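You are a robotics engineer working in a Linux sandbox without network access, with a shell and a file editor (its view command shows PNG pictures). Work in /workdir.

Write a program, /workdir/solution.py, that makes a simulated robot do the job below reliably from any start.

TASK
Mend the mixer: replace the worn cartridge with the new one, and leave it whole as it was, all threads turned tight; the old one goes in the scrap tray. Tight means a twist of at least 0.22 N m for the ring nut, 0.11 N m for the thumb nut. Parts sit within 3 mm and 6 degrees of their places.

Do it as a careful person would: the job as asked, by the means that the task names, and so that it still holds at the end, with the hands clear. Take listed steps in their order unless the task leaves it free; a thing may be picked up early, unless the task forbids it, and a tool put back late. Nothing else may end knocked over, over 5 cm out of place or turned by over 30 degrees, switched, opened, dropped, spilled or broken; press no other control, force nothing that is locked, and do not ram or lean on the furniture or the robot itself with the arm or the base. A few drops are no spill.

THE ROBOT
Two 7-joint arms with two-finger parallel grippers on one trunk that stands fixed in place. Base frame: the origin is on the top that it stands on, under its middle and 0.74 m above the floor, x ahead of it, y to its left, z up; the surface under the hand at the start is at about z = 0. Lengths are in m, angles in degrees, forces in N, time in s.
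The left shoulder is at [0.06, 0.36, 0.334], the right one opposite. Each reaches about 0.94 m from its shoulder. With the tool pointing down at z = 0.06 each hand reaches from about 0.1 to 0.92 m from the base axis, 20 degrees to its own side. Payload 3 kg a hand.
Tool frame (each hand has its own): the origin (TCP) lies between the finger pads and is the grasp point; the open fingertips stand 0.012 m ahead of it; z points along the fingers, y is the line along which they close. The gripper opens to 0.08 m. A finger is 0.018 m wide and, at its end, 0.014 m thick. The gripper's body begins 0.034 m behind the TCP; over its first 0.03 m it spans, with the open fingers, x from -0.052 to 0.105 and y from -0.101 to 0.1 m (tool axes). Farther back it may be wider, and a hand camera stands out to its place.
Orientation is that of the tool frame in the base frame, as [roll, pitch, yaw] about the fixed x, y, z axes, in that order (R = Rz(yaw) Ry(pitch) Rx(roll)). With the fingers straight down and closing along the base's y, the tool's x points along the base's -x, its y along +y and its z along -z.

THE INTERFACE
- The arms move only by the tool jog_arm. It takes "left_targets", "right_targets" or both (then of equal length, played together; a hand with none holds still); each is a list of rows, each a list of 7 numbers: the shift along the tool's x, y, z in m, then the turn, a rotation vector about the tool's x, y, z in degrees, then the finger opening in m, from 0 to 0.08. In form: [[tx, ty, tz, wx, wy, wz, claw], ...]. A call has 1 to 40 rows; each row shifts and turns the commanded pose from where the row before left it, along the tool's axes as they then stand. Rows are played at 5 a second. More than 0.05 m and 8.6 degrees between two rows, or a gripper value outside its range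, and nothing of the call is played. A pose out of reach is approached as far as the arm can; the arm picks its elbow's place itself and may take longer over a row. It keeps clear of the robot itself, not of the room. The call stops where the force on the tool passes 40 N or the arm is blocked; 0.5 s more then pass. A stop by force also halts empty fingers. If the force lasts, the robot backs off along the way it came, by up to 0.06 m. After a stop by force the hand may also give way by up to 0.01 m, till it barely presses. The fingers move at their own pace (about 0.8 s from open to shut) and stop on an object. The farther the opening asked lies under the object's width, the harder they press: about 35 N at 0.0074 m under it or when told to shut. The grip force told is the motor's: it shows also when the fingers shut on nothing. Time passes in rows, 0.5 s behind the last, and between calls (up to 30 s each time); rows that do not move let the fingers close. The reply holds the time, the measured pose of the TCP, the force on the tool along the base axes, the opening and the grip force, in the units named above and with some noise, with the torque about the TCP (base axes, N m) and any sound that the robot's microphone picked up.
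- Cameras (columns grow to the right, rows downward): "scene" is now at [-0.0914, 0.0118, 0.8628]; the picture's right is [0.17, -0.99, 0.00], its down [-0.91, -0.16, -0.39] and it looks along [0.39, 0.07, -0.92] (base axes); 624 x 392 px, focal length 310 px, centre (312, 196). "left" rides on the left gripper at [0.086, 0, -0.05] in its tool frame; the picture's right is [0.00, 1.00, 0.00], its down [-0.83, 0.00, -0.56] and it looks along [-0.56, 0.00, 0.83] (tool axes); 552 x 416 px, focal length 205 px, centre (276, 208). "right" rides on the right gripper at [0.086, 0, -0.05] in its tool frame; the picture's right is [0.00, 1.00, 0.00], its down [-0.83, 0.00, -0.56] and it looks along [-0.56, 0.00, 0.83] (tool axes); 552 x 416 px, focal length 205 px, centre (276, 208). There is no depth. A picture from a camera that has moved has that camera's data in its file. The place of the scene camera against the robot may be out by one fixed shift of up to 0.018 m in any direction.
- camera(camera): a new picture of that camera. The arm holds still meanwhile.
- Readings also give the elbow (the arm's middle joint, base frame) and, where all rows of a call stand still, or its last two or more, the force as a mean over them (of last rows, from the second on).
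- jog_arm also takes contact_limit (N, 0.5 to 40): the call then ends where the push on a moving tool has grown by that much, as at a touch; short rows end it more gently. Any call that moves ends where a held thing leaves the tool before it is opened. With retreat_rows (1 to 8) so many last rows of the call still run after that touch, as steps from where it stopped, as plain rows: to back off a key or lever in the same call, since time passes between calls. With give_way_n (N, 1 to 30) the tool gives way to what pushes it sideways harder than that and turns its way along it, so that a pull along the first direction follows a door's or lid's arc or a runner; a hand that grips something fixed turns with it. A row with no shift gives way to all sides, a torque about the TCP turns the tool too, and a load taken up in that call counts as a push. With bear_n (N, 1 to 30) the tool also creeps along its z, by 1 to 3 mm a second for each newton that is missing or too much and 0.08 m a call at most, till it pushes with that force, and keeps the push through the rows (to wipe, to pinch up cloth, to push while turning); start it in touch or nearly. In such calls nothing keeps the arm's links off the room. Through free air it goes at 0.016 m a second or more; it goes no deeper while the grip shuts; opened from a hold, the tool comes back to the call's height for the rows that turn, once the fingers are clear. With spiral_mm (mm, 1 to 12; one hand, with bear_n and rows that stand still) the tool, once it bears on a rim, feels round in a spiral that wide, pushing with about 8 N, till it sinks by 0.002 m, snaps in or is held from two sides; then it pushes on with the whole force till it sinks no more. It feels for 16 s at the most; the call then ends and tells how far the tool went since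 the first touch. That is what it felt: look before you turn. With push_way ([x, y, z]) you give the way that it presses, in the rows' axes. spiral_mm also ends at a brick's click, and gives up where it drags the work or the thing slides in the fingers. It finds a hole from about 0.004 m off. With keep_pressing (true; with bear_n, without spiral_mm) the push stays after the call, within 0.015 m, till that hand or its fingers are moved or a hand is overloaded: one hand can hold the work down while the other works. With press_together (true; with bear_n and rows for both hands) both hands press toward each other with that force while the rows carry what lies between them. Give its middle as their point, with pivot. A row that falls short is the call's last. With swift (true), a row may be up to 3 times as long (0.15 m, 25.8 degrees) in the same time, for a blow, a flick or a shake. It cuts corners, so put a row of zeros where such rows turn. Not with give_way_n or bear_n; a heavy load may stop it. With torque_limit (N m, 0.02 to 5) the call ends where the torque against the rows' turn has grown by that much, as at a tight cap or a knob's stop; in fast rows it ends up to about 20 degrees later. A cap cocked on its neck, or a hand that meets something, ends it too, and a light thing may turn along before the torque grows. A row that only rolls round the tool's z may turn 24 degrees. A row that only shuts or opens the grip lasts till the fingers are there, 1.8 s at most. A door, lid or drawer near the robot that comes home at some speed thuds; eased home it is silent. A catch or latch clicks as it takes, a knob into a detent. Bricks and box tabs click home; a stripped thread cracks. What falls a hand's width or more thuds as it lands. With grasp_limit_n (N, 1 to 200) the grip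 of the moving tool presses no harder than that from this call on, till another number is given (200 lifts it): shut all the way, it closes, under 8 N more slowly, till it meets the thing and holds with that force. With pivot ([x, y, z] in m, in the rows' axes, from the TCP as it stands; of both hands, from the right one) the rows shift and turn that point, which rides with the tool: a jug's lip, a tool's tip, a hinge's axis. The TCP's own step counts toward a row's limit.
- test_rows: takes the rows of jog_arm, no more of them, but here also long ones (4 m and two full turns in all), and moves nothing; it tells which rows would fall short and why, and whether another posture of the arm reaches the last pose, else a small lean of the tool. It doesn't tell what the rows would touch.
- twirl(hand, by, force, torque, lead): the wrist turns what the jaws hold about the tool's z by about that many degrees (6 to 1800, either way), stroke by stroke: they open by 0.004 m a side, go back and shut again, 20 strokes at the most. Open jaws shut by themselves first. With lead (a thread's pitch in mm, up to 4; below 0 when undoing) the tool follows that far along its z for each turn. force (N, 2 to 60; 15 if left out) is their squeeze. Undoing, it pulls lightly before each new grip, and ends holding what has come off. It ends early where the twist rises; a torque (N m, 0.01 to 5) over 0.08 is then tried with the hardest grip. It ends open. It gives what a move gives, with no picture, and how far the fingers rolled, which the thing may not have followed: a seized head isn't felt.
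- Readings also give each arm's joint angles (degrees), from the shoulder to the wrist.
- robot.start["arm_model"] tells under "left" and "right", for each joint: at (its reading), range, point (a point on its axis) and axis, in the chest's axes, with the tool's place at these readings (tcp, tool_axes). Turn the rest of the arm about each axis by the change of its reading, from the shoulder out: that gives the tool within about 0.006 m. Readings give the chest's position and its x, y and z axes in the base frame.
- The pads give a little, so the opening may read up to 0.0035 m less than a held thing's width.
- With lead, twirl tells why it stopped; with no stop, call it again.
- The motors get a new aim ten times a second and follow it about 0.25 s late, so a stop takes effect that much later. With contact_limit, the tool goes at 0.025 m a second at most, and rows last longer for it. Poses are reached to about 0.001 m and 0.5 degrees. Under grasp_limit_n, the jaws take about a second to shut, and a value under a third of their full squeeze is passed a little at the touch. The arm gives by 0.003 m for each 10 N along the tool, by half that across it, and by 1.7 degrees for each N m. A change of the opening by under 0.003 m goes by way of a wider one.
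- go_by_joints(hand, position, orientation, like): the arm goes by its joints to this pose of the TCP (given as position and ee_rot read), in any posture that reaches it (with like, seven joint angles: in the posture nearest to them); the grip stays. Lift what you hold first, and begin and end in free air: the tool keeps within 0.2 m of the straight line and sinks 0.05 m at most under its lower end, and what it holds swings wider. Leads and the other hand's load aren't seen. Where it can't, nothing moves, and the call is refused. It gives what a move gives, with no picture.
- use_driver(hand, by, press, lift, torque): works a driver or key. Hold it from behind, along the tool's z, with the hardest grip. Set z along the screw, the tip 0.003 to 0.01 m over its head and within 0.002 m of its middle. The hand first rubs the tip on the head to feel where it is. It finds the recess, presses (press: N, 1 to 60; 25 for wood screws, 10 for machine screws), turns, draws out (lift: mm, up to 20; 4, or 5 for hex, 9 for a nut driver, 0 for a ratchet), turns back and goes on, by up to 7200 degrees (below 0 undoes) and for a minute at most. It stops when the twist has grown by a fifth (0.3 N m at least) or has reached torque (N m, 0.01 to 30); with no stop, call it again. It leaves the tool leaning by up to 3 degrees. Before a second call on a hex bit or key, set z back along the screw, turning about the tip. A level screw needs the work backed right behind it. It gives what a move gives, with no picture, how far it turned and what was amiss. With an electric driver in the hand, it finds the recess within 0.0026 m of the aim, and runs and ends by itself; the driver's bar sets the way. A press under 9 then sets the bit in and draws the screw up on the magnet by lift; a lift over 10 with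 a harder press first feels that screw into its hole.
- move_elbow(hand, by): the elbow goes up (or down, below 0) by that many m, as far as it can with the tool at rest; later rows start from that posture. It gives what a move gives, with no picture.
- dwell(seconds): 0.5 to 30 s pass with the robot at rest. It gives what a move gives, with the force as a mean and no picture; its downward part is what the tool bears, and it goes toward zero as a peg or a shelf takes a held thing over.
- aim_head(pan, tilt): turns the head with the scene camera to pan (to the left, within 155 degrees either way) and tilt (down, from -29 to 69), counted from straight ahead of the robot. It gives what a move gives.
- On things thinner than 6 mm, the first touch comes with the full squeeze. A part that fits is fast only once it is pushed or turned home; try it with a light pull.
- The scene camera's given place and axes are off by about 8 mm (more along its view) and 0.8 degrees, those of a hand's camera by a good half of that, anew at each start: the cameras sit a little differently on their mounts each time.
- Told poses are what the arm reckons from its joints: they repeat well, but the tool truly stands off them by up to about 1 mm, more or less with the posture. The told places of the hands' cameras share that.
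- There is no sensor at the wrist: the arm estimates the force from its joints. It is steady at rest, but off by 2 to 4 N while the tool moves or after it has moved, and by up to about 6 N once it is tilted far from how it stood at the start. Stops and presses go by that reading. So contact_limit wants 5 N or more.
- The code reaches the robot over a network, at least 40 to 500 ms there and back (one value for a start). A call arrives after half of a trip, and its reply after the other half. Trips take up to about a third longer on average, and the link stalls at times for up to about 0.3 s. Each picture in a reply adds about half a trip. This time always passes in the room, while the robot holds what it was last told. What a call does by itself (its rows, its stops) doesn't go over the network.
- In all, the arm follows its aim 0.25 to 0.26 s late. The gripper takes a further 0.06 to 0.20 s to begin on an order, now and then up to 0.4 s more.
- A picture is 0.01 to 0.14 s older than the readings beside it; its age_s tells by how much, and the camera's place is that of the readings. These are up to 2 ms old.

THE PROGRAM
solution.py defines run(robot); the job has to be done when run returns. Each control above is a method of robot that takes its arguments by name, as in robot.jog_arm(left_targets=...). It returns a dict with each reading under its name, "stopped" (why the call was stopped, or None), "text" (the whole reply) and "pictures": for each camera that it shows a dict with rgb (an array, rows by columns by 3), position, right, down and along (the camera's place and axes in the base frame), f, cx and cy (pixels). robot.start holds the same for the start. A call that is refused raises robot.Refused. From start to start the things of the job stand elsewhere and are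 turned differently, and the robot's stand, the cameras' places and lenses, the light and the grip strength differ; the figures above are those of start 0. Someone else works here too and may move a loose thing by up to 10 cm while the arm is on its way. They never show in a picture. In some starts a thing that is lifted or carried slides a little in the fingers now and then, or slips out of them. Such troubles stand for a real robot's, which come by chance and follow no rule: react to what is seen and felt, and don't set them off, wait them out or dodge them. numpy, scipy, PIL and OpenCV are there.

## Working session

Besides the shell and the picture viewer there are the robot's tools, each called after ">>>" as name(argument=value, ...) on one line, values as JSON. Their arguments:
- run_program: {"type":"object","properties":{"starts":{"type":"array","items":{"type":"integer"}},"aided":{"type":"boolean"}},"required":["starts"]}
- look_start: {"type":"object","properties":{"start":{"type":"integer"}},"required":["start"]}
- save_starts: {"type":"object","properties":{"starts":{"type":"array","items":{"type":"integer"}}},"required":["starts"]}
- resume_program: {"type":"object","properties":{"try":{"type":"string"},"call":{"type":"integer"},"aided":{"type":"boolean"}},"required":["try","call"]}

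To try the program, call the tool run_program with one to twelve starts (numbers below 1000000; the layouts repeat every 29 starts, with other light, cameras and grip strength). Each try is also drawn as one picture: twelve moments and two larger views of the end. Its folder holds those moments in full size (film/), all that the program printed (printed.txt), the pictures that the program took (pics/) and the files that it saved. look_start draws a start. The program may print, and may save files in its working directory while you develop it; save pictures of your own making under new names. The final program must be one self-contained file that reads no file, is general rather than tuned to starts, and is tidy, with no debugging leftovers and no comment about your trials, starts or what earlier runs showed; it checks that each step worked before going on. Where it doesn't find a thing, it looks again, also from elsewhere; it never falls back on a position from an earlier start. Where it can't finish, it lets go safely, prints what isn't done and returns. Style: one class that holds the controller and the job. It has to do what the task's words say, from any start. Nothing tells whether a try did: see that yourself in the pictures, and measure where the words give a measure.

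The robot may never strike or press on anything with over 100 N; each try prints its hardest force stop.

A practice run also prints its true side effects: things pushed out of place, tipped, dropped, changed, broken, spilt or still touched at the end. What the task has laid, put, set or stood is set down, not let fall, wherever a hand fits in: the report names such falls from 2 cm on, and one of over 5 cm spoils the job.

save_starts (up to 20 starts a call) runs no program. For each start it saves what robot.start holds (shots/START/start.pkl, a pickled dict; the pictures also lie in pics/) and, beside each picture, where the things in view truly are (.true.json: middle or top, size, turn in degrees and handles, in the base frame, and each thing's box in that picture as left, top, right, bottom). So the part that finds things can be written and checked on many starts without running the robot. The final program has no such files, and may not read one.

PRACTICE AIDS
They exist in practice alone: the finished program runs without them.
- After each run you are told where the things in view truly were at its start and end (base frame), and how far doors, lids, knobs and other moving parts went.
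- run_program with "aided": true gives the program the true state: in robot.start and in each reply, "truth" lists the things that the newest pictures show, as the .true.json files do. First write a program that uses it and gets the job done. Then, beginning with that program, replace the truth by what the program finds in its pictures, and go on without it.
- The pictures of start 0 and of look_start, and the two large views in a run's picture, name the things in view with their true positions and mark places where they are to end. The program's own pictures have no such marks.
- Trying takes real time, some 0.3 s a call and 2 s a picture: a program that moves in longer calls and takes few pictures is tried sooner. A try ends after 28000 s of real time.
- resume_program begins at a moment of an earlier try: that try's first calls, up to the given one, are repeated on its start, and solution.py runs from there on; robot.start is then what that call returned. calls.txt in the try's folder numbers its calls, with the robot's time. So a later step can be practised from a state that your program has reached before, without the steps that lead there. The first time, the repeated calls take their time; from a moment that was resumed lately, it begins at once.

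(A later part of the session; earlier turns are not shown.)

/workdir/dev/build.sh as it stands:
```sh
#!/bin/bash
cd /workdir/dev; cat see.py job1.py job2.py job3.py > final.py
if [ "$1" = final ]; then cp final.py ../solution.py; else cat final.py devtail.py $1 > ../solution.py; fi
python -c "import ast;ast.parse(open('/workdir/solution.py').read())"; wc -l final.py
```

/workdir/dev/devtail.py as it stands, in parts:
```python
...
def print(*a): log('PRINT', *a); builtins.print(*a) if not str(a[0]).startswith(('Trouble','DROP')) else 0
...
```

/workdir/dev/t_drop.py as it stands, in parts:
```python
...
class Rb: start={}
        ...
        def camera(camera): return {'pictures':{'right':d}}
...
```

View /workdir/pics/m1.png

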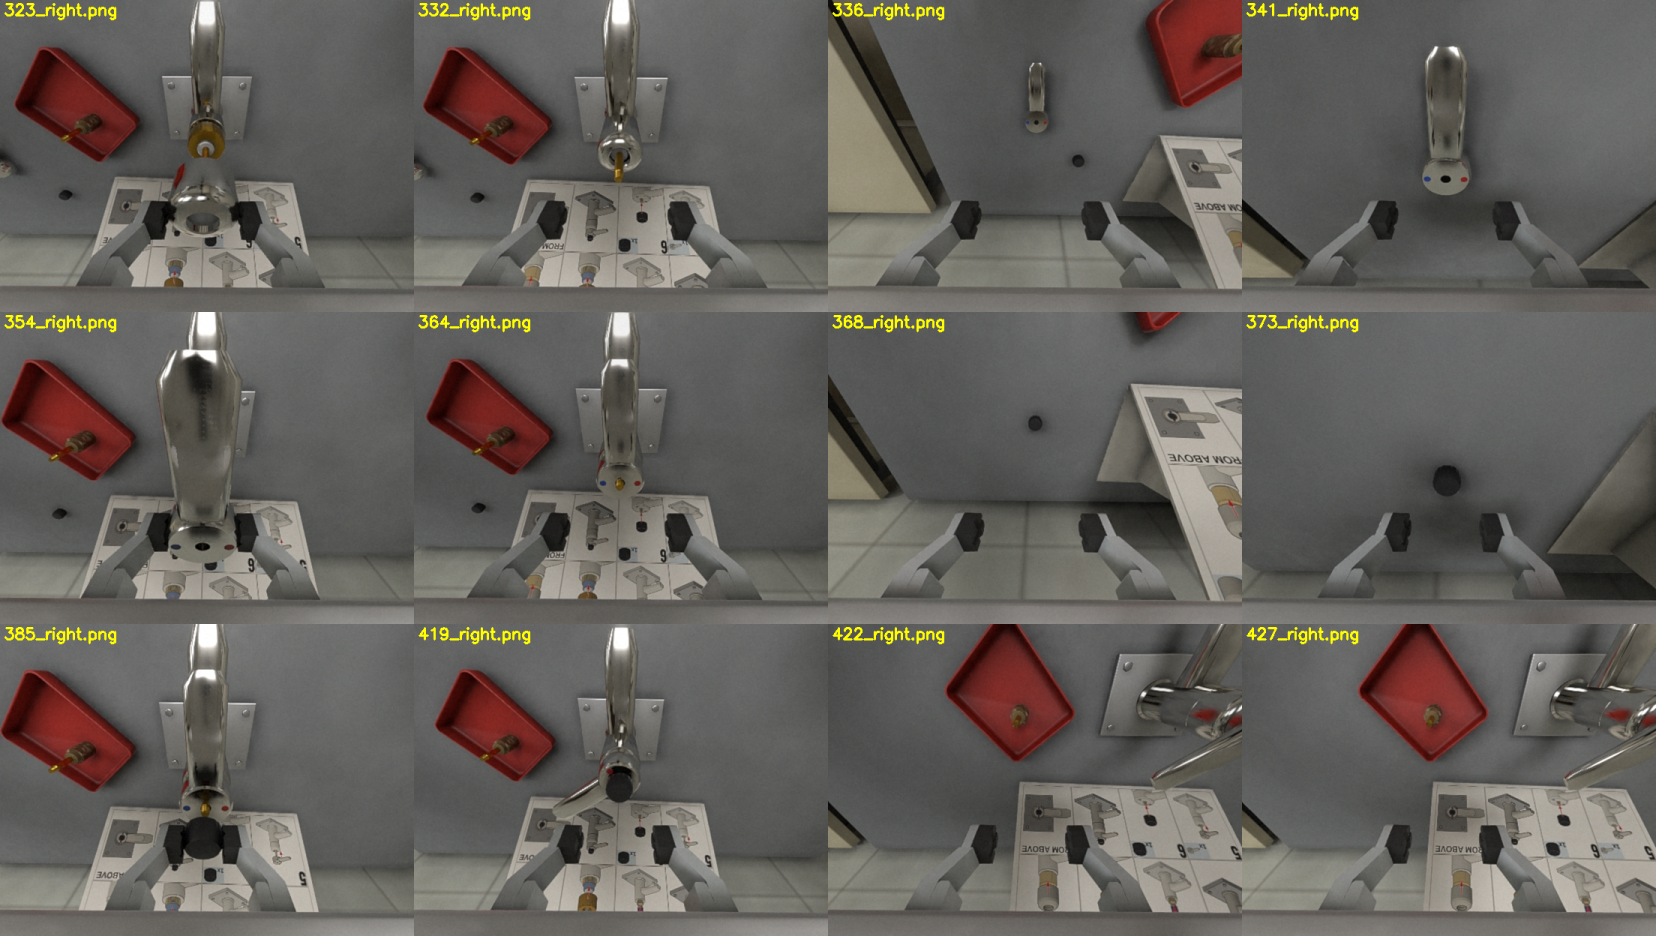

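```bash
cd /workdir; cp solution.py dev/bak/final_045.py; python - <<'E'
import cv2,numpy as np,glob
fs=sorted(glob.glob('runs/045_start106/pics/*_right.png'))[-9:-1]
ims=[]
for f in fs:
    im=cv2.imread(f); cv2.putText(im,f.split('/')[-1],(5,20),0,0.7,(0,255,255),2); ims.append(cv2.resize(im,None,fx=0.75,fy=0.75,interpolation=cv2.INTER_AREA))
cv2.imwrite('pics/m1.png',np.vstack([np.hstack(ims[i:i+4]) for i in range(0,8,4)]))
E
cd dev; ./build.sh; grep -h "40 N\|passed" ../runs/04[0-2]*/log.txt | cut -c1-260 | head -20; grep -A12 "put_on thumb nut" ../runs/042_start4[1-3]/log.txt | cut -c1-250
```

```text
1268 final.py
  > jog_arm {} t=905.7 [  0.3652   0.1704   0.1776 231.8154   1.1001] F=[-13.2, -16.8, 3.3] gap=0.0228  TRUE rel [ 6.8  9.6 -0.6] tilt 0 yaw 106.0  stopped in row 5 (right hand): the force on the tool passed its limit at 54 N (the readings are from after the s
PRINT Trouble: the hand did not arrive: stopped in row 5 (right hand): the force on the tool passed its limit at 54 N (the readings are from after the stop); the commanded pose is now the measured one.
  > jog_arm {} t=959.9 [  0.3696   0.1761   0.1801 233.1223   1.6002] F=[-0.7, -0.5, 1.7] gap=0.0238  TRUE rel [ 2.4  3.9 -3.1] tilt 0 yaw -21.0  stopped in row 5 (right hand): the force on the tool passed its limit at 45 N (the readings are from after the sto
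PRINT Trouble: the hand did not arrive: stopped in row 5 (right hand): the force on the tool passed its limit at 45 N (the readings are from after the stop); the commanded pose is now the measured one.
    > jog_arm {'contact_limit': 5} t=188.1 [  0.4204  -0.0593   0.0128 209.9021   0.4   ] F=[-1.4, 1.2, 1.1] gap=0.0242  TRUE rel [-0.4 -0.7 -2.8] tilt 1 yaw -59.0  stopped in row 13 (right hand): the force on the tool passed its limit at 40 N (the readings ar
> jog_arm {} t=582.1 [0.3701 0.08   0.1869 0.201  0.3   ] F=[1.4, -2.5, -1.1] gap=0.0241  TRUE rel [ 1.9  0.  -9.9] tilt 0 yaw -59.0  stopped in row 20 (right hand): the force on the tool passed its limit at 40 N (the readings are from after the stop)
PRINT dropped: the hand did not arrive: stopped in row 20 (right hand): the force on the tool passed its limit at 40 N (the readings are from after the stop); the commanded pose is now the measured one
  > jog_arm {} t=584.0 [0.3705 0.0799 0.1863 0.2    0.3   ] F=[0.8, -1.9, -0.2] gap=0.0241  TRUE rel [ 1.5  0.1 -9.3] tilt 0 yaw -59.0  stopped in row 3 (right hand): the force on the tool passed its limit at 43 N (the readings are from after the stop)
PRINT RESULT thumb nut LOST the hand did not arrive: stopped in row 3 (right hand): the force on the tool passed its limit at 43 N (the readings are from after the stop); the commanded pose is now the measured one
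> jog_arm {} t=984.4 [0.3724 0.0808 0.2396 0.3    0.    ] F=[1.6, -0.6, -0.1] gap=0.0071  TRUE rel [  0.6   0.2 -14.6] tilt 1 yaw 92.0  stopped in row 24 (right hand): the force on the tool passed its limit at 40 N (the readings are from after the stop)
PRINT dropped: the hand did not arrive: stopped in row 24 (right hand): the force on the tool passed its limit at 40 N (the readings are from after the stop); the commanded pose is now the measured one
    > jog_arm {} t=757.5 [ 0.5534  0.08    0.0712 -6.5     0.    ] F=[-1.2, 0.2, -0.7] gap=0.0646    stopped in row 9 (right hand): the force on the tool passed its limit at 40 N (the readings are from after the stop)
PRINT Trouble: the hand did not arrive: stopped in row 9 (right hand): the force on the tool passed its limit at 40 N (the readings are from after the stop); the commanded pose is now the measured one.
../runs/042_start41/log.txt:  put_on thumb nut t=846.0
../runs/042_start41/log.txt-    = approach [2: [0.3725 0.1803 0.1995 0.06   0.    ] [  0.3725   0.1803   0.1995 180.06     0.    ]] 0.0000 -> 0  cpu 0.0
../runs/042_start41/log.txt-    picture 40 at [ 0.372  0.18   0.2    0.199 -0.3  ]
../runs/042_start41/log.txt-        refine (0.46 lean 0 [0.3726 0.1803 0.1848]) moved [ 0.   0.1 -0.7] turn 0.0
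../runs/042_start41/log.txt-    > jog_arm {'contact_limit': 7} t=859.1 [ 0.3728  0.1801  0.1832  0.1997 -0.2   ] F=[1.6, -0.7, -1.3] gap=0.0235  TRUE rel [-0.8 -0.1 -6.2] tilt 0 yaw -75.0  stopped in row 7 (right hand): TOUCH
../runs/042_start41/log.txt-    = put_on -> None  cpu 0.2
../runs/042_start41/log.txt-  tighten thumb nut t=859.1
../runs/042_start41/log.txt-    > twirl {'by': 900, 'force': 20, 'torque': 0.22, 'lead': 1.0} t=922.0 [ 0.3727  0.1797  0.1805 -0.6016 -0.1   ] F=[0.1, -1.2, -2.8] gap=0.0381 900.0   
../runs/042_start41/log.txt-    > jog_arm {'torque_limit': 0.22} t=937.6 [ 0.3719  0.18    0.1795 25.      0.1   ] F=[-3.4, 0.8, 0.6] gap=0.0241    
../runs/042_start41/log.txt-    > jog_arm {'torque_limit': 0.22} t=955.0 [ 0.3723  0.1803  0.1791 25.1993  0.1   ] F=[-0.8, 1.1, -0.8] gap=0.0235    
../runs/042_start41/log.txt-    > jog_arm {'torque_limit': 0.22} t=968.0 [ 0.372   0.1803  0.1797 80.9003  0.2   ] F=[-0.7, 1.3, -0.8] gap=0.0238    stopped in row 13 (right hand): the torque grew by the amount asked
../runs/042_start41/log.txt-    > jog_arm {'torque_limit': 0.22} t=974.1 [  0.372    0.1805   0.1793 104.2      0.2   ] F=[0.7, -0.2, -1.2] gap=0.0241    stopped in row 2 (right hand): the torque grew by the amount asked
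../runs/042_start41/log.txt-    > jog_arm {'torque_limit': 0.22} t=979.6 [  0.372    0.1803   0.1793 103.7      0.2   ] F=[1.7, -0.6, 0.5] gap=0.0241    stopped in row 3 (right hand): the torque grew by the amount asked
--
../runs/042_start42/log.txt:  put_on thumb nut t=870.4
../runs/042_start42/log.txt-    = approach [2: [ 0.3216  0.2304  0.1995 -0.0609  0.    ] [  0.3216   0.2304   0.1995 179.9391   0.    ]] 0.0000 -> 0  cpu 0.0
../runs/042_start42/log.txt-    picture 43 at [ 0.322  0.231  0.2    0.099 -0.2  ]
../runs/042_start42/log.txt-        refine (0.51 lean 0 [0.3219 0.231  0.1859]) moved [0.  0.5 0.7] turn -0.0
../runs/042_start42/log.txt-    > jog_arm {'contact_limit': 7} t=881.4 [ 0.322   0.23    0.1821  0.099  -0.2   ] F=[-1.3, 1.2, 0.7] gap=0.0243  TRUE rel [ 0.   0.  -5.1] tilt 0 yaw -61.0  stopped in row 8 (right hand): TOUCH
../runs/042_start42/log.txt-    = put_on -> None  cpu 0.2
../runs/042_start42/log.txt-  tighten thumb nut t=881.4
../runs/042_start42/log.txt-    > twirl {'by': 900, 'force': 20, 'torque': 0.22, 'lead': 1.0} t=949.7 [ 0.3215  0.2301  0.1798 -0.6995  0.1   ] F=[0.1, -0.3, -0.2] gap=0.0384 900.0   
../runs/042_start42/log.txt-    > jog_arm {'torque_limit': 0.22} t=966.1 [ 0.3224  0.2306  0.1789 31.1     0.    ] F=[2.3, -0.4, 0.2] gap=0.024    
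../runs/042_start42/log.txt-    > jog_arm {'torque_limit': 0.22} t=985.1 [ 0.3223  0.2301  0.1792 31.3998 -0.1   ] F=[3.5, 2.5, 0.6] gap=0.0237    
../runs/042_start42/log.txt-    > jog_arm {'torque_limit': 0.22} t=994.0 [ 0.3218  0.2304  0.1796 97.0998  0.1   ] F=[-0.4, -0.7, 0.8] gap=0.024    stopped in row 8 (right hand): the torque grew by the amount asked
../runs/042_start42/log.txt-    > jog_arm {'torque_limit': 0.22} t=998.7 [  0.3217   0.2305   0.1793 109.5      0.2   ] F=[0.9, 0.6, 0.9] gap=0.0237    stopped in row 3 (right hand): the torque grew by the amount asked
../runs/042_start42/log.txt-    > jog_arm {'torque_limit': 0.22} t=1003.5 [  0.3217   0.2306   0.1793 108.1997   0.1   ] F=[-1.5, 0.3, 1.0] gap=0.0237    stopped in row 3 (right hand): the torque grew by the amount asked
--
../runs/042_start43/log.txt:  put_on thumb nut t=852.3
../runs/042_start43/log.txt-    = approach [2: [ 0.3215  0.1299  0.1995 -0.1682  0.    ] [  0.3215   0.1299   0.1995 179.8318   0.    ]] 0.0000 -> 0  cpu 0.0
../runs/042_start43/log.txt-    picture 41 at [ 0.322  0.13   0.2   -0.1    0.1  ]
../runs/042_start43/log.txt-        refine (0.43 lean 0 [0.3216 0.13   0.1856]) moved [-0.   0.1  0.2] turn 0.0
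../runs/042_start43/log.txt-    > jog_arm {'contact_limit': 7} t=861.9 [ 0.3219  0.13    0.1829 -0.0998  0.1   ] F=[0.1, -2.1, 1.0] gap=0.0241  TRUE rel [ 0.1  0.  -5.9] tilt 0 yaw -89.0  stopped in row 8 (right hand): TOUCH
../runs/042_start43/log.txt-    = put_on -> None  cpu 0.2
../runs/042_start43/log.txt-  tighten thumb nut t=861.9
../runs/042_start43/log.txt-    > twirl {'by': 900, 'force': 20, 'torque': 0.22, 'lead': 1.0} t=925.7 [ 0.3214  0.1299  0.1806 -0.4997  0.2   ] F=[0.4, -3.0, -1.5] gap=0.0384 900.0   
../runs/042_start43/log.txt-    > jog_arm {'torque_limit': 0.22} t=941.9 [ 0.3224  0.13    0.1795 27.1    -0.    ] F=[2.8, -2.7, -0.4] gap=0.0238    
../runs/042_start43/log.txt-    > jog_arm {'torque_limit': 0.22} t=956.6 [ 0.3225  0.1301  0.1788 26.899  -0.2   ] F=[3.3, -2.3, -0.7] gap=0.0241    
../runs/042_start43/log.txt-    > jog_arm {'torque_limit': 0.22} t=970.9 [ 0.3222  0.13    0.1789 74.1983 -0.5   ] F=[1.1, -1.5, 0.0] gap=0.0238    stopped in row 19 (right hand): the torque grew by the amount asked
../runs/042_start43/log.txt-    > jog_arm {'torque_limit': 0.22} t=977.5 [  0.322    0.1301   0.1797 105.4002   0.1   ] F=[-0.7, -0.9, -0.3] gap=0.0238    stopped in row 3 (right hand): the torque grew by the amount asked
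../runs/042_start43/log.txt-    > jog_arm {'torque_limit': 0.22} t=985.6 [  0.3221   0.1297   0.1797 105.9003  -0.2   ] F=[-0.1, -1.7, -0.2] gap=0.0235    stopped in row 3 (right hand): the torque grew by the amount asked
```

View /workdir/pics/m1.png

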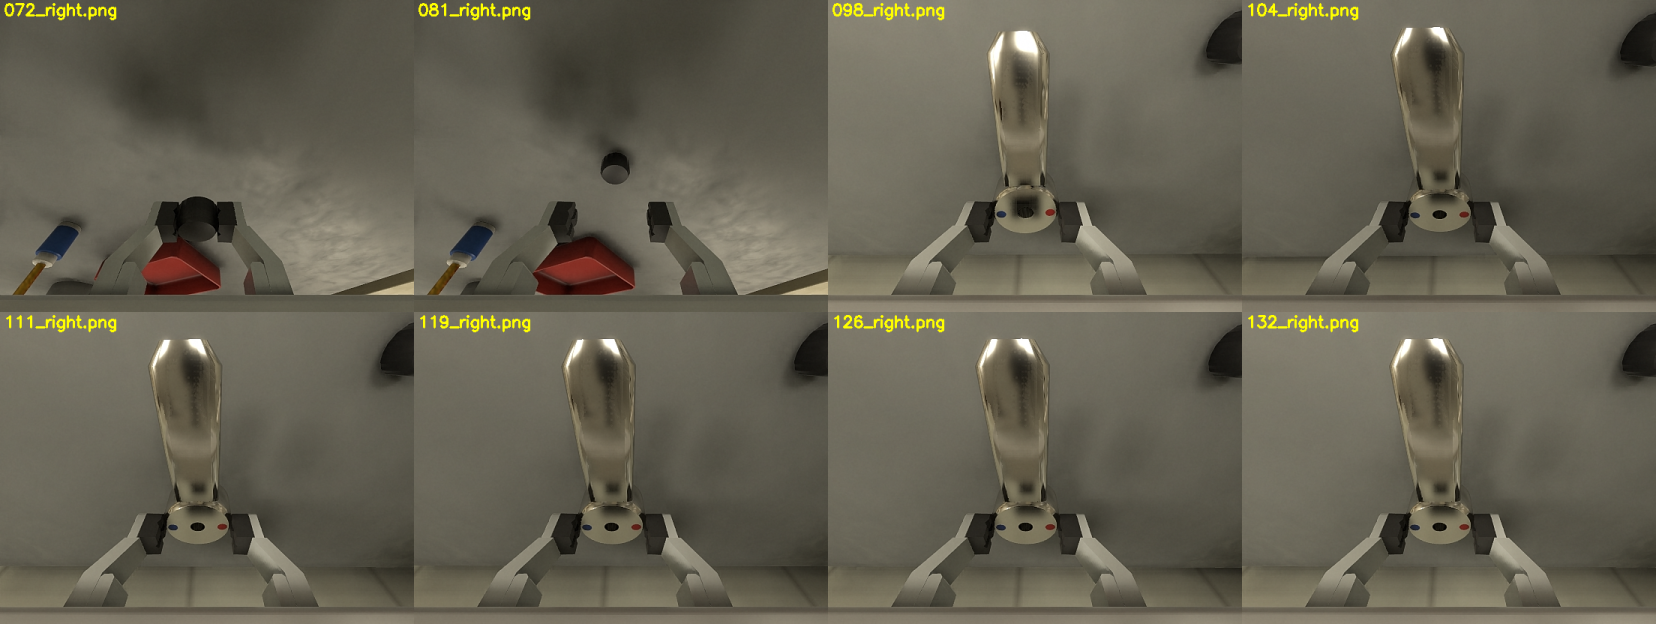

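>>> run_program(starts=[111,106], aided=true)

```text
start 111: the program ran to its end; ended at 1061 s after 462 calls; force stops 0; side effects: none; picture: runs/046_start111/film.png
truly, at the start (base frame, m): new cartridge middle [0.306, 0.14, 0.04], turned -77.0 degrees; dome cover middle [0.322, 0.03, 0.123], turned -90.0 degrees; mixer handle middle [0.289, 0.03, 0.156], turned -90.0 degrees; thumb nut middle [0.322, 0.03, 0.174], turned -90.0 degrees; scrap top [0.326, -0.185, 0.004], turned -49.0 degrees; leaflet middle [0.584, 0.023, 0.133], turned -92.0 degrees; scrap tray middle [0.326, -0.185, 0.014], turned -49.0 degrees
truly, at the end (base frame, m): new cartridge middle [0.322, 0.03, 0.133], turned 167.0 degrees; dome cover middle [0.322, 0.03, 0.123], turned -90.0 degrees; mixer handle middle [0.289, 0.031, 0.156], turned -91.0 degrees; thumb nut middle [0.322, 0.03, 0.174], turned -122.0 degrees; worn cartridge middle [0.34, -0.174, 0.044], turned -90.0 degrees; scrap top [0.326, -0.185, 0.004], turned -49.0 degrees; leaflet middle [0.584, 0.023, 0.133], turned -92.0 degrees; scrap tray middle [0.326, -0.185, 0.014], turned -49.0 degrees
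The mixer is mended.
t 1061.3 pictures 53 lowest elbow (0.4201, 0.1341, -0.0539) cpu 42

start 106: the program ran to its end; ended at 1024 s after 458 calls; force stops 0; side effects: none; picture: runs/046_start106/film.png
truly, at the start (base frame, m): new cartridge middle [0.249, 0.033, 0.04], turned -144.0 degrees; dome cover middle [0.272, 0.18, 0.123], turned -90.0 degrees; mixer handle middle [0.239, 0.18, 0.156], turned -90.0 degrees; thumb nut middle [0.272, 0.18, 0.174], turned -90.0 degrees; scrap top [0.208, -0.109, 0.004], turned -120.0 degrees; leaflet middle [0.472, 0.297, 0.133], turned -95.0 degrees
truly, at the end (base frame, m): dome cover middle [0.272, 0.18, 0.123], turned -102.0 degrees; mixer handle middle [0.239, 0.18, 0.156], turned -91.0 degrees; thumb nut middle [0.272, 0.18, 0.174], turned -56.0 degrees; worn cartridge middle [0.219, -0.094, 0.044], turned -90.0 degrees; scrap top [0.208, -0.109, 0.004], turned -120.0 degrees; leaflet middle [0.472, 0.297, 0.133], turned -95.0 degrees; scrap tray middle [0.208, -0.109, 0.014], turned -120.0 degrees
The mixer is mended.
t 1024.0 pictures 56 lowest elbow (0.5162, 0.312, -0.26) cpu 53
```

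```bash
cd /workdir; cat > solution.py <<'E'
def run(robot):
    s = robot.start
    print(s['text'][:1500])
    for t in s.get('truth') or []: print(t['name'], t.get('centre'), t.get('tilt'), t.get('yaw'))
    r = robot.camera(camera='right')
    for t in r.get('truth') or []: print('NOW', t['name'], t.get('centre'), t.get('tilt'), t.get('yaw'))
E
```

```text
(no output)
```

>>> resume_program(try="045_start111", call=352, aided=true)

```text
start 111: the program ran to its end; ended at 907 s after 1 calls; force stops 0; side effects: none; picture: runs/047_start111/film.png
truly, at the start (base frame, m): new cartridge middle [0.306, 0.14, 0.04], turned -77.0 degrees; dome cover middle [0.322, 0.03, 0.123], turned -90.0 degrees; mixer handle middle [0.289, 0.03, 0.156], turned -90.0 degrees; thumb nut middle [0.322, 0.03, 0.174], turned -90.0 degrees; scrap top [0.326, -0.185, 0.004], turned -49.0 degrees; leaflet middle [0.584, 0.023, 0.133], turned -92.0 degrees; scrap tray middle [0.326, -0.185, 0.014], turned -49.0 degrees
truly, at the end (base frame, m): new cartridge middle [0.322, 0.029, 0.133], turned -128.0 degrees; dome cover middle [0.322, 0.03, 0.123], turned -90.0 degrees; mixer handle middle [0.341, 0.057, 0.157], turned 145.0 degrees; thumb nut middle [0.322, 0.03, 0.174], turned 93.0 degrees; worn cartridge middle [0.341, -0.174, 0.044], turned -90.0 degrees; scrap top [0.326, -0.185, 0.004], turned -49.0 degrees; leaflet middle [0.584, 0.023, 0.133], turned -92.0 degrees; scrap tray middle [0.326, -0.185, 0.014], turned -49.0 degrees
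time_s: 906.6
left_position: [0.36, 0.5602, 0.5198]
left_ee_rot: [-179.9, -0.1, 179.7]
left_force: [-2.1, 2.4, 0.6]
left_mean force: [-2.08, 2.43, 0.56]
left_ft_torque: [-0.23, -0.35, 0.05]
left_finger_gap: 0.0799
left_gripper_force: 0.0
left_joint angles: [8.3, -40.8, -27.5, 123.1, -17.6, 94.3, -14.8]
left_elbow: [-0.0841, 0.4199, 0.621]
right_position: [0.3222, 0.0301, 0.1806]
right_ee_rot: [179.6, 0.3, 180.0]
right_force: [1.2, 2.3, 1.0]
right_mean force: [1.16, 2.21, 0.99]
right_ft_torque: [-0.22, 0.24, 0.01]
right_finger_gap: 0.0384
right_gripper_force: 0.0
right_joint angles: [17.4, 1.2, 38.6, 143.0, -1.3, 35.6, 57.1]
right_elbow: [0.1119, -0.2902, 0.6491]
chest position: [0.0, 0.0, 0.3341]
chest axes: [[1.0, 0.0, 0.0], [0.0, 1.0, 0.0], [0.0, 0.0, 1.0]]
head pan, tilt: [-10.2, 62.5]
fingers rolled: 900.0
strokes: 6
new cartridge [0.322, 0.029, 0.133] 0 -128.0
dome cover [0.322, 0.03, 0.123] 0 -90.0
mixer handle [0.341, 0.057, 0.157] 0 145.0
thumb nut [0.322, 0.03, 0.174] 0 93.0
scrap None None -49.0
leaflet [0.584, 0.023, 0.133] 0 -92.0
scrap tray [0.326, -0.185, 0.014] 0 -49.0
NOW new cartridge [0.322, 0.029, 0.133] 0 -128.0
NOW dome cover [0.322, 0.03, 0.123] 0 -90.0
NOW mixer handle [0.341, 0.057, 0.157] 0 145.0
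NOW thumb nut [0.322, 0.03, 0.174] 0 93.0
NOW worn cartridge [0.341, -0.174, 0.044] 0 -90.0
NOW scrap None None -49.0
NOW leaflet [0.584, 0.023, 0.133] 0 -92.0
NOW scrap tray [0.326, -0.185, 0.014] 0 -49.0
```

>>> resume_program(try="045_start106", call=85, aided=true)

```text
start 106: the program ran to its end; ended at 241 s after 1 calls; force stops 0; side effects: mx lever is still touched; picture: runs/048_start106/film.png
truly, at the start (base frame, m): new cartridge middle [0.249, 0.033, 0.04], turned -144.0 degrees; dome cover middle [0.272, 0.18, 0.123], turned -90.0 degrees; mixer handle middle [0.239, 0.18, 0.156], turned -90.0 degrees; thumb nut middle [0.272, 0.18, 0.174], turned -90.0 degrees; scrap top [0.208, -0.109, 0.004], turned -120.0 degrees; leaflet middle [0.472, 0.297, 0.133], turned -95.0 degrees
truly, at the end (base frame, m): new cartridge middle [0.249, 0.033, 0.04], turned -144.0 degrees; dome cover middle [0.272, 0.18, 0.123], turned -90.0 degrees; mixer handle middle [0.477, -0.18, 0.013], turned -89.0 degrees; thumb nut middle [0.42, -0.061, 0.009], turned -49.0 degrees; worn cartridge middle [0.272, 0.18, 0.133], turned -90.0 degrees; scrap top [0.208, -0.109, 0.004], turned -120.0 degrees; scrap tray middle [0.208, -0.109, 0.014], turned -120.0 degrees
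time_s: 240.5
left_position: [0.36, 0.5602, 0.5198]
left_ee_rot: [-180.0, 0.0, -179.9]
left_force: [0.8, 0.1, 0.3]
left_ft_torque: [-0.2, 0.18, 0.1]
left_finger_gap: 0.08
left_gripper_force: 0.0
left_joint angles: [9.2, -41.1, -28.0, 123.2, -18.0, 94.3, -14.0]
left_elbow: [-0.0849, 0.423, 0.62]
right_position: [0.5103, -0.1798, 0.0286]
right_ee_rot: [-179.9, -0.2, 180.0]
right_force: [0.2, 1.1, 0.5]
right_ft_torque: [0.01, -0.01, -0.02]
right_finger_gap: 0.042
right_gripper_force: 33.4
right_joint angles: [-4.2, 28.5, 21.2, 136.5, -31.2, 19.5, 44.4]
right_elbow: [0.2799, -0.346, 0.5752]
right joints allow a turn about the tool's z of: [140.0, -280.0]
chest position: [-0.0001, 0.0, 0.3339]
chest axes: [[1.0, 0.0, 0.0], [0.0, 1.0, 0.0], [0.0, 0.0, 1.0]]
head pan, tilt: [13.0, 69.2]
stopped in row 3 (right hand): the force on the tool changed by as much as was asked; the commanded pose now lies on the row's line, as far along as the tool got
new cartridge [0.249, 0.033, 0.04] 0 -144.0
dome cover [0.272, 0.18, 0.123] 0 -90.0
mixer handle [0.477, -0.18, 0.013] 1 -89.0
thumb nut [0.42, -0.061, 0.009] 0 -49.0
scrap None None -120.0
scrap tray [0.208, -0.109, 0.014] 0 -120.0
NOW new cartridge [0.249, 0.033, 0.04] 0 -144.0
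NOW dome cover [0.272, 0.18, 0.123] 0 -90.0
NOW mixer handle [0.477, -0.18, 0.013] 1 -89.0
NOW thumb nut [0.42, -0.061, 0.009] 0 -49.0
NOW scrap None None -120.0
NOW scrap tray [0.208, -0.109, 0.014] 0 -120.0
```

```bash
cd /workdir; sed -n 312,335p runs/045_start111/calls.txt | tr '\n' '|'; echo; grep -A14 "put_on handle" runs/046_start111/log.txt | cut -c1-260; cat > solution.py <<'E'
def run(robot):
    s = robot.start
    print('\n'.join(l for l in s['text'].split('\n') if not l.startswith(('left', 'chest', 'head'))))
    r = robot.camera(camera='right')
    for t in r.get('truth') or []: print('NOW', t['name'], t.get('centre'), t.get('tilt'), t.get('yaw'))
E
for d in runs/04[2-6]*; do [ -f $d/log.txt ] && grep -A8 "put_on handle" $d/log.txt | grep -i "snap\|click" | cut -c1-250 | sed "s/^ */$(basename $d) /"; done | head -30
```

```text
312 786.0 s jog_arm|313 787.2 s jog_arm|314 788.3 s jog_arm|315 790.0 s jog_arm|316 791.4 s jog_arm|317 791.6 s test_rows|318 798.2 s jog_arm|319 799.3 s jog_arm|320 799.5 s camera|321 801.0 s jog_arm|322 804.9 s jog_arm|323 806.2 s jog_arm|324 807.0 s jog_arm|325 808.3 s jog_arm|326 808.5 s test_rows|327 810.4 s jog_arm|328 811.4 s jog_arm|329 812.5 s jog_arm|330 812.6 s camera|331 813.3 s test_rows|332 818.1 s jog_arm|333 819.2 s jog_arm|334 819.3 s camera|335 820.6 s jog_arm|
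  put_on handle t=836.0
    = approach [1: [ 0.3221  0.0293  0.1995 -0.08    0.    ]] 0.0000 -> 0  cpu 0.0
    picture 42 at [ 0.322  0.029  0.199 -0.1   -0.1  ]
        refine (0.41 lean 0 [0.3224 0.0286 0.1851]) moved [ 0.  -0.5  0.5] turn 0.4
    > jog_arm {'contact_limit': 7} t=850.2 [ 0.3231  0.0294  0.178  -0.4997 -0.1   ] F=[1.9, 3.0, -1.2] gap=0.0427  TRUE rel [-35.1   0.6  -2. ] tilt 1 yaw -91.0  stopped in row 10 (right hand): TOUCH
    > jog_arm {'bear_n': 10, 'spiral_mm': 3} t=855.4 [ 0.3236  0.0304  0.1575 -0.6009  0.5   ] F=[-0.7, 0.8, 4.1] gap=0.0427  TRUE rel [-34.6   0.6  -1.5] tilt 0 yaw -91.0 snap stopped in row 5 (right hand): it sank and bears again, or is held from two sides
    > jog_arm {'contact_limit': 7} t=856.5 [ 0.3236  0.0304  0.1575 -0.6009  0.5   ] F=[-0.5, 1.6, 3.5] gap=0.0427  TRUE rel [-34.6   0.6  -1.5] tilt 0 yaw -91.0  stopped in row 2 (right hand): TOUCH
    = put_on -> None  cpu 0.2
  seated handle t=859.9
    = approach [40: [ 0.3221  0.0293  0.2161 -0.08    0.    ] [ 0.3221  0.0293  0.2167 29.92    0.    ]] -> 0  cpu 0.0
    picture 43 at [ 0.322  0.029  0.216 -0.2    0.   ]
        refine (0.36 lean 0 [0.3221 0.0294 0.1436]) moved [-0.   0.1  0.6] turn -1.8
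    = seated -> True  cpu 0.2
  = install -> None  cpu 1.2
install thumb nut t=862.0
042_start41 > jog_arm {'contact_limit': 7} t=808.8 [0.3719 0.1801 0.1576 0.5    0.    ] F=[-0.8, -3.3, -0.3] gap=0.0425  TRUE rel [-32.9  -0.1  -1.6] tilt 0 yaw -89.0 snap stopped in row 16 (right hand): TOUCH
042_start42 > jog_arm {'contact_limit': 7} t=834.0 [ 0.3217  0.23    0.1611 -0.9003  0.2   ] F=[-0.6, -1.5, 0.0] gap=0.0426  TRUE rel [-32.7   0.   -5.1] tilt 0 yaw -90.0 snap stopped in row 15 (right hand): TOUCH
042_start43 > jog_arm {'contact_limit': 7} t=819.3 [0.3221 0.1301 0.1571 0.4002 0.1   ] F=[1.6, -2.4, -3.0] gap=0.0428  TRUE rel [-33.1  -0.1  -1.1] tilt 0 yaw -90.0 snap stopped in row 16 (right hand): TOUCH
042_start44 > jog_arm {'contact_limit': 7} t=844.8 [ 0.3728  0.2299  0.1572 -0.1     0.    ] F=[-0.9, -1.4, 0.1] gap=0.0428  TRUE rel [-33.8   0.1  -1.2] tilt 0 yaw -90.0 snap stopped in row 16 (right hand): TOUCH
042_start45 > jog_arm {'contact_limit': 7} t=729.6 [ 0.3211  0.1299  0.1573 -0.4002 -0.1   ] F=[-2.7, -0.1, 1.2] gap=0.0428  TRUE rel [-32.1   0.1  -1.3] tilt 0 yaw -90.0 snap stopped in row 16 (right hand): TOUCH
042_start46 > jog_arm {'contact_limit': 7} t=791.7 [0.3725 0.1797 0.1572 0.1    0.1   ] F=[2.9, 1.9, -2.8] gap=0.0428  TRUE rel [-33.5   0.3  -1.2] tilt 0 yaw -90.0 snap stopped in row 16 (right hand): TOUCH
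042_start47 > jog_arm {'contact_limit': 7} t=889.6 [ 0.3722  0.1795  0.1563 -0.2997 -0.2   ] F=[0.8, 0.5, -1.5] gap=0.0428  TRUE rel [-33.2   0.5  -0.3] tilt 0 yaw -90.0 snap stopped in row 16 (right hand): TOUCH
042_start48 > jog_arm {'contact_limit': 7} t=749.0 [ 0.2711  0.1797  0.1576 -0.3     0.    ] F=[-1.5, -3.3, -0.4] gap=0.0426  TRUE rel [-32.1   0.3  -1.6] tilt 0 yaw -90.0 snap stopped in row 16 (right hand): TOUCH
042_start49 > jog_arm {'contact_limit': 7} t=770.5 [ 0.321   0.1801  0.1575 -0.8007 -0.2   ] F=[-0.9, 1.6, -4.5] gap=0.0426  TRUE rel [-32.   -0.1  -1.5] tilt 0 yaw -90.0 snap stopped in row 16 (right hand): TOUCH
042_start50 > jog_arm {'contact_limit': 7} t=793.2 [ 0.3725  0.1296  0.1573  0.4997 -0.2   ] F=[2.4, 3.5, -1.5] gap=0.0428  TRUE rel [-33.5   0.4  -1.3] tilt 0 yaw -89.0 snap stopped in row 16 (right hand): TOUCH
042_start51 > jog_arm {'contact_limit': 7} t=831.5 [ 0.3716  0.08    0.1574  0.6003 -0.1   ] F=[-0.4, 1.0, -1.2] gap=0.0428  TRUE rel [-32.6   0.   -1.4] tilt 0 yaw -90.0 snap stopped in row 16 (right hand): TOUCH
042_start52 > jog_arm {'contact_limit': 7} t=729.2 [ 0.3732  0.1795  0.157  -0.6014  0.4   ] F=[4.3, 4.8, -2.5] gap=0.0425  TRUE rel [-34.2   0.5  -1. ] tilt 0 yaw -90.0 snap stopped in row 16 (right hand): TOUCH
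043_start42 > jog_arm {'contact_limit': 7} t=895.4 [ 0.3215  0.23    0.1575 -0.7995 -0.3   ] F=[-3.7, -1.8, -0.9] gap=0.0426  TRUE rel [-32.5   0.   -1.5] tilt 0 yaw -90.0 snap stopped in row 16 (right hand): TOUCH
043_start54 > jog_arm {'contact_limit': 7} t=1035.0 [0.2725 0.2299 0.157  0.     0.    ] F=[1.2, 3.5, -3.5] gap=0.0427  TRUE rel [-33.5   0.1  -1. ] tilt 0 yaw -90.0 snap stopped in row 16 (right hand): TOUCH
043_start55 > jog_arm {'contact_limit': 7} t=1070.4 [ 0.3715  0.0804  0.1573 -0.2997 -0.1   ] F=[-2.8, -5.1, 1.0] gap=0.0426  TRUE rel [-32.5  -0.4  -1.3] tilt 0 yaw -89.0 snap stopped in row 16 (right hand): TOUCH
043_start56 > jog_arm {'contact_limit': 7} t=929.5 [ 0.3714  0.1802  0.1568 -0.6993  0.2   ] F=[1.1, -0.6, 1.7] gap=0.0429  TRUE rel [-32.4  -0.2  -0.8] tilt 0 yaw -90.0 snap stopped in row 16 (right hand): TOUCH
044_start42 > jog_arm {'contact_limit': 7} t=1076.0 [  0.3218   0.23     0.1572 179.8      0.    ] F=[-1.2, -0.6, -0.1] gap=0.0426  TRUE rel [-32.8   0.   -1.2] tilt 0 yaw -90.0 snap stopped in row 16 (right hand): TOUCH
044_start58 > jog_arm {'contact_limit': 7} t=838.7 [0.3225 0.1296 0.1575 0.4    0.    ] F=[-0.7, 2.1, 0.6] gap=0.0428  TRUE rel [-33.5   0.4  -1.5] tilt 0 yaw -90.0 snap stopped in row 16 (right hand): TOUCH
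044_start60 > jog_arm {'contact_limit': 7} t=1038.0 [ 0.3213  0.2299  0.1571 -0.8     0.    ] F=[-2.3, 2.6, -0.5] gap=0.0428  TRUE rel [-32.3   0.1  -1.1] tilt 0 yaw -90.0 snap stopped in row 16 (right hand): TOUCH
046_start106 > jog_arm {'contact_limit': 7} t=850.6 [ 0.2721  0.18    0.1574 -0.4993  0.2   ] F=[-0.5, 1.3, -0.3] gap=0.0427  TRUE rel [-33.1   0.   -1.4] tilt 0 yaw -91.0 snap stopped in row 16 (right hand): TOUCH
046_start111 > jog_arm {'bear_n': 10, 'spiral_mm': 3} t=855.4 [ 0.3236  0.0304  0.1575 -0.6009  0.5   ] F=[-0.7, 0.8, 4.1] gap=0.0427  TRUE rel [-34.6   0.6  -1.5] tilt 0 yaw -91.0 snap stopped in row 5 (right hand): it sank and bears again, or is held from t
```

>>> resume_program(try="045_start111", call=351, aided=true)

```text
start 111: the program ran to its end; ended at 847 s after 1 calls; force stops 0; side effects: mx finial is still touched; picture: runs/049_start111/film.png
truly, at the start (base frame, m): new cartridge middle [0.306, 0.14, 0.04], turned -77.0 degrees; dome cover middle [0.322, 0.03, 0.123], turned -90.0 degrees; mixer handle middle [0.289, 0.03, 0.156], turned -90.0 degrees; thumb nut middle [0.322, 0.03, 0.174], turned -90.0 degrees; scrap top [0.326, -0.185, 0.004], turned -49.0 degrees; leaflet middle [0.584, 0.023, 0.133], turned -92.0 degrees; scrap tray middle [0.326, -0.185, 0.014], turned -49.0 degrees
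truly, at the end (base frame, m): new cartridge middle [0.322, 0.029, 0.133], turned -128.0 degrees; dome cover middle [0.322, 0.03, 0.123], turned -90.0 degrees; mixer handle middle [0.289, 0.03, 0.157], turned -90.0 degrees; thumb nut middle [0.322, 0.03, 0.177], turned -89.0 degrees; worn cartridge middle [0.341, -0.174, 0.044], turned -90.0 degrees; scrap top [0.326, -0.185, 0.004], turned -49.0 degrees; leaflet middle [0.584, 0.023, 0.133], turned -92.0 degrees; scrap tray middle [0.326, -0.185, 0.014], turned -49.0 degrees
time_s: 846.4
right_position: [0.3222, 0.03, 0.1829]
right_ee_rot: [-179.9, 0.1, 179.8]
right_force: [2.4, 2.5, 0.5]
right_ft_torque: [-0.18, 0.35, 0.08]
right_finger_gap: 0.0242
right_gripper_force: 28.5
right_joint angles: [-14.9, 2.4, 70.7, 142.6, -4.0, 36.7, 59.2]
right_elbow: [0.1191, -0.295, 0.6491]
right joints allow a turn about the tool's z of: [60.0, -310.0]
stopped in row 8 (right hand): the force on the tool changed by as much as was asked; the commanded pose now lies on the row's line, as far along as the tool got
NOW new cartridge [0.322, 0.029, 0.133] 0 -128.0
NOW dome cover [0.322, 0.03, 0.123] 0 -90.0
NOW mixer handle [0.289, 0.03, 0.157] 1 -90.0
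NOW thumb nut [0.322, 0.03, 0.177] 0 -89.0
NOW worn cartridge [0.341, -0.174, 0.044] 0 -90.0
NOW scrap None None -49.0
NOW leaflet [0.584, 0.023, 0.133] 0 -92.0
NOW scrap tray [0.326, -0.185, 0.014] 0 -49.0
```

>>> resume_program(try="045_start111", call=322, aided=true)

```text
start 111: the program ran to its end; ended at 805 s after 1 calls; force stops 0; side effects: mx lever is still touched; picture: runs/050_start111/film.png
truly, at the start (base frame, m): new cartridge middle [0.306, 0.14, 0.04], turned -77.0 degrees; dome cover middle [0.322, 0.03, 0.123], turned -90.0 degrees; mixer handle middle [0.289, 0.03, 0.156], turned -90.0 degrees; thumb nut middle [0.322, 0.03, 0.174], turned -90.0 degrees; scrap top [0.326, -0.185, 0.004], turned -49.0 degrees; leaflet middle [0.584, 0.023, 0.133], turned -92.0 degrees; scrap tray middle [0.326, -0.185, 0.014], turned -49.0 degrees
truly, at the end (base frame, m): new cartridge middle [0.322, 0.029, 0.133], turned -128.0 degrees; dome cover middle [0.322, 0.03, 0.123], turned -90.0 degrees; mixer handle middle [0.288, 0.029, 0.156], turned -90.0 degrees; thumb nut middle [0.541, -0.329, 0.009], turned -89.0 degrees; worn cartridge middle [0.341, -0.174, 0.044], turned -90.0 degrees; scrap top [0.326, -0.185, 0.004], turned -49.0 degrees; scrap tray middle [0.326, -0.185, 0.014], turned -49.0 degrees; leaflet middle [0.584, 0.023, 0.133], turned -92.0 degrees
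time_s: 804.9
right_position: [0.322, 0.0293, 0.1583]
right_ee_rot: [-179.9, 0.0, 179.9]
right_force: [0.6, 2.3, 0.4]
right_ft_torque: [-0.29, 0.15, -0.04]
right_finger_gap: 0.0428
right_gripper_force: 28.5
right_joint angles: [-9.8, 9.7, 64.4, 142.8, -15.8, 34.0, 67.5]
right_elbow: [0.1601, -0.302, 0.6401]
right joints allow a turn about the tool's z of: [50.0, -310.0]
stopped in row 16 (right hand): the force on the tool changed by as much as was asked; the commanded pose now lies on the row's line, as far along as the tool got
NOW new cartridge [0.322, 0.029, 0.133] 0 -128.0
NOW dome cover [0.322, 0.03, 0.123] 0 -90.0
NOW mixer handle [0.288, 0.029, 0.156] 0 -90.0
NOW thumb nut [0.541, -0.329, 0.009] 0 -89.0
NOW worn cartridge [0.341, -0.174, 0.044] 0 -90.0
NOW scrap None None -49.0
NOW scrap tray [0.326, -0.185, 0.014] 0 -49.0
NOW leaflet [0.584, 0.023, 0.133] 0 -92.0
```

>>> resume_program(try="045_start111", call=324, aided=true)

```text
start 111: the program ran to its end; ended at 807 s after 1 calls; force stops 0; side effects: mx lever is still touched; picture: runs/051_start111/film.png
truly, at the start (base frame, m): new cartridge middle [0.306, 0.14, 0.04], turned -77.0 degrees; dome cover middle [0.322, 0.03, 0.123], turned -90.0 degrees; mixer handle middle [0.289, 0.03, 0.156], turned -90.0 degrees; thumb nut middle [0.322, 0.03, 0.174], turned -90.0 degrees; scrap top [0.326, -0.185, 0.004], turned -49.0 degrees; leaflet middle [0.584, 0.023, 0.133], turned -92.0 degrees; scrap tray middle [0.326, -0.185, 0.014], turned -49.0 degrees
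truly, at the end (base frame, m): new cartridge middle [0.322, 0.029, 0.133], turned -128.0 degrees; dome cover middle [0.322, 0.03, 0.123], turned -90.0 degrees; mixer handle middle [0.288, 0.029, 0.157], turned -90.0 degrees; thumb nut middle [0.541, -0.329, 0.009], turned -89.0 degrees; worn cartridge middle [0.341, -0.174, 0.044], turned -90.0 degrees; scrap top [0.326, -0.185, 0.004], turned -49.0 degrees; scrap tray middle [0.326, -0.185, 0.014], turned -49.0 degrees; leaflet middle [0.584, 0.023, 0.133], turned -92.0 degrees
time_s: 807.0
right_position: [0.322, 0.0293, 0.1586]
right_ee_rot: [-180.0, 0.0, 179.9]
right_force: [3.9, 2.2, 2.9]
right_ft_torque: [-0.21, 0.24, 0.1]
right_finger_gap: 0.0428
right_gripper_force: 28.7
right_joint angles: [-9.9, 9.5, 64.4, 142.9, -15.6, 33.9, 67.4]
right_elbow: [0.159, -0.302, 0.6398]
right joints allow a turn about the tool's z of: [50.0, -310.0]
heard: pop
NOW new cartridge [0.322, 0.029, 0.133] 0 -128.0
NOW dome cover [0.322, 0.03, 0.123] 0 -90.0
NOW mixer handle [0.288, 0.029, 0.157] 0 -90.0
NOW thumb nut [0.541, -0.329, 0.009] 0 -89.0
NOW worn cartridge [0.341, -0.174, 0.044] 0 -90.0
NOW scrap None None -49.0
NOW scrap tray [0.326, -0.185, 0.014] 0 -49.0
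NOW leaflet [0.584, 0.023, 0.133] 0 -92.0
```

>>> resume_program(try="045_start111", call=329, aided=true)

```text
start 111: the program ran to its end; ended at 813 s after 1 calls; force stops 0; side effects: none; picture: runs/052_start111/film.png
truly, at the start (base frame, m): new cartridge middle [0.306, 0.14, 0.04], turned -77.0 degrees; dome cover middle [0.322, 0.03, 0.123], turned -90.0 degrees; mixer handle middle [0.289, 0.03, 0.156], turned -90.0 degrees; thumb nut middle [0.322, 0.03, 0.174], turned -90.0 degrees; scrap top [0.326, -0.185, 0.004], turned -49.0 degrees; leaflet middle [0.584, 0.023, 0.133], turned -92.0 degrees; scrap tray middle [0.326, -0.185, 0.014], turned -49.0 degrees
truly, at the end (base frame, m): new cartridge middle [0.322, 0.029, 0.133], turned -128.0 degrees; dome cover middle [0.322, 0.03, 0.123], turned -90.0 degrees; mixer handle middle [0.289, 0.03, 0.157], turned -90.0 degrees; thumb nut middle [0.541, -0.329, 0.009], turned -89.0 degrees; worn cartridge middle [0.341, -0.174, 0.044], turned -90.0 degrees; scrap top [0.326, -0.185, 0.004], turned -49.0 degrees; leaflet middle [0.584, 0.023, 0.133], turned -92.0 degrees; scrap tray middle [0.326, -0.185, 0.014], turned -49.0 degrees
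time_s: 812.5
right_position: [0.3216, 0.0285, 0.2157]
right_ee_rot: [-180.0, 0.1, 180.0]
right_force: [1.5, 0.9, 0.7]
right_ft_torque: [-0.1, 0.23, 0.1]
right_finger_gap: 0.0648
right_gripper_force: 0.1
right_joint angles: [-13.0, -9.6, 69.5, 141.5, 13.2, 42.6, 46.4]
right_elbow: [0.054, -0.279, 0.6498]
right joints allow a turn about the tool's z of: [100.0, -260.0]
NOW new cartridge [0.322, 0.029, 0.133] 0 -128.0
NOW dome cover [0.322, 0.03, 0.123] 0 -90.0
NOW mixer handle [0.289, 0.03, 0.157] 1 -90.0
NOW thumb nut [0.541, -0.329, 0.009] 0 -89.0
NOW worn cartridge [0.341, -0.174, 0.044] 0 -90.0
NOW scrap None None -49.0
NOW leaflet [0.584, 0.023, 0.133] 0 -92.0
NOW scrap tray [0.326, -0.185, 0.014] 0 -49.0
```

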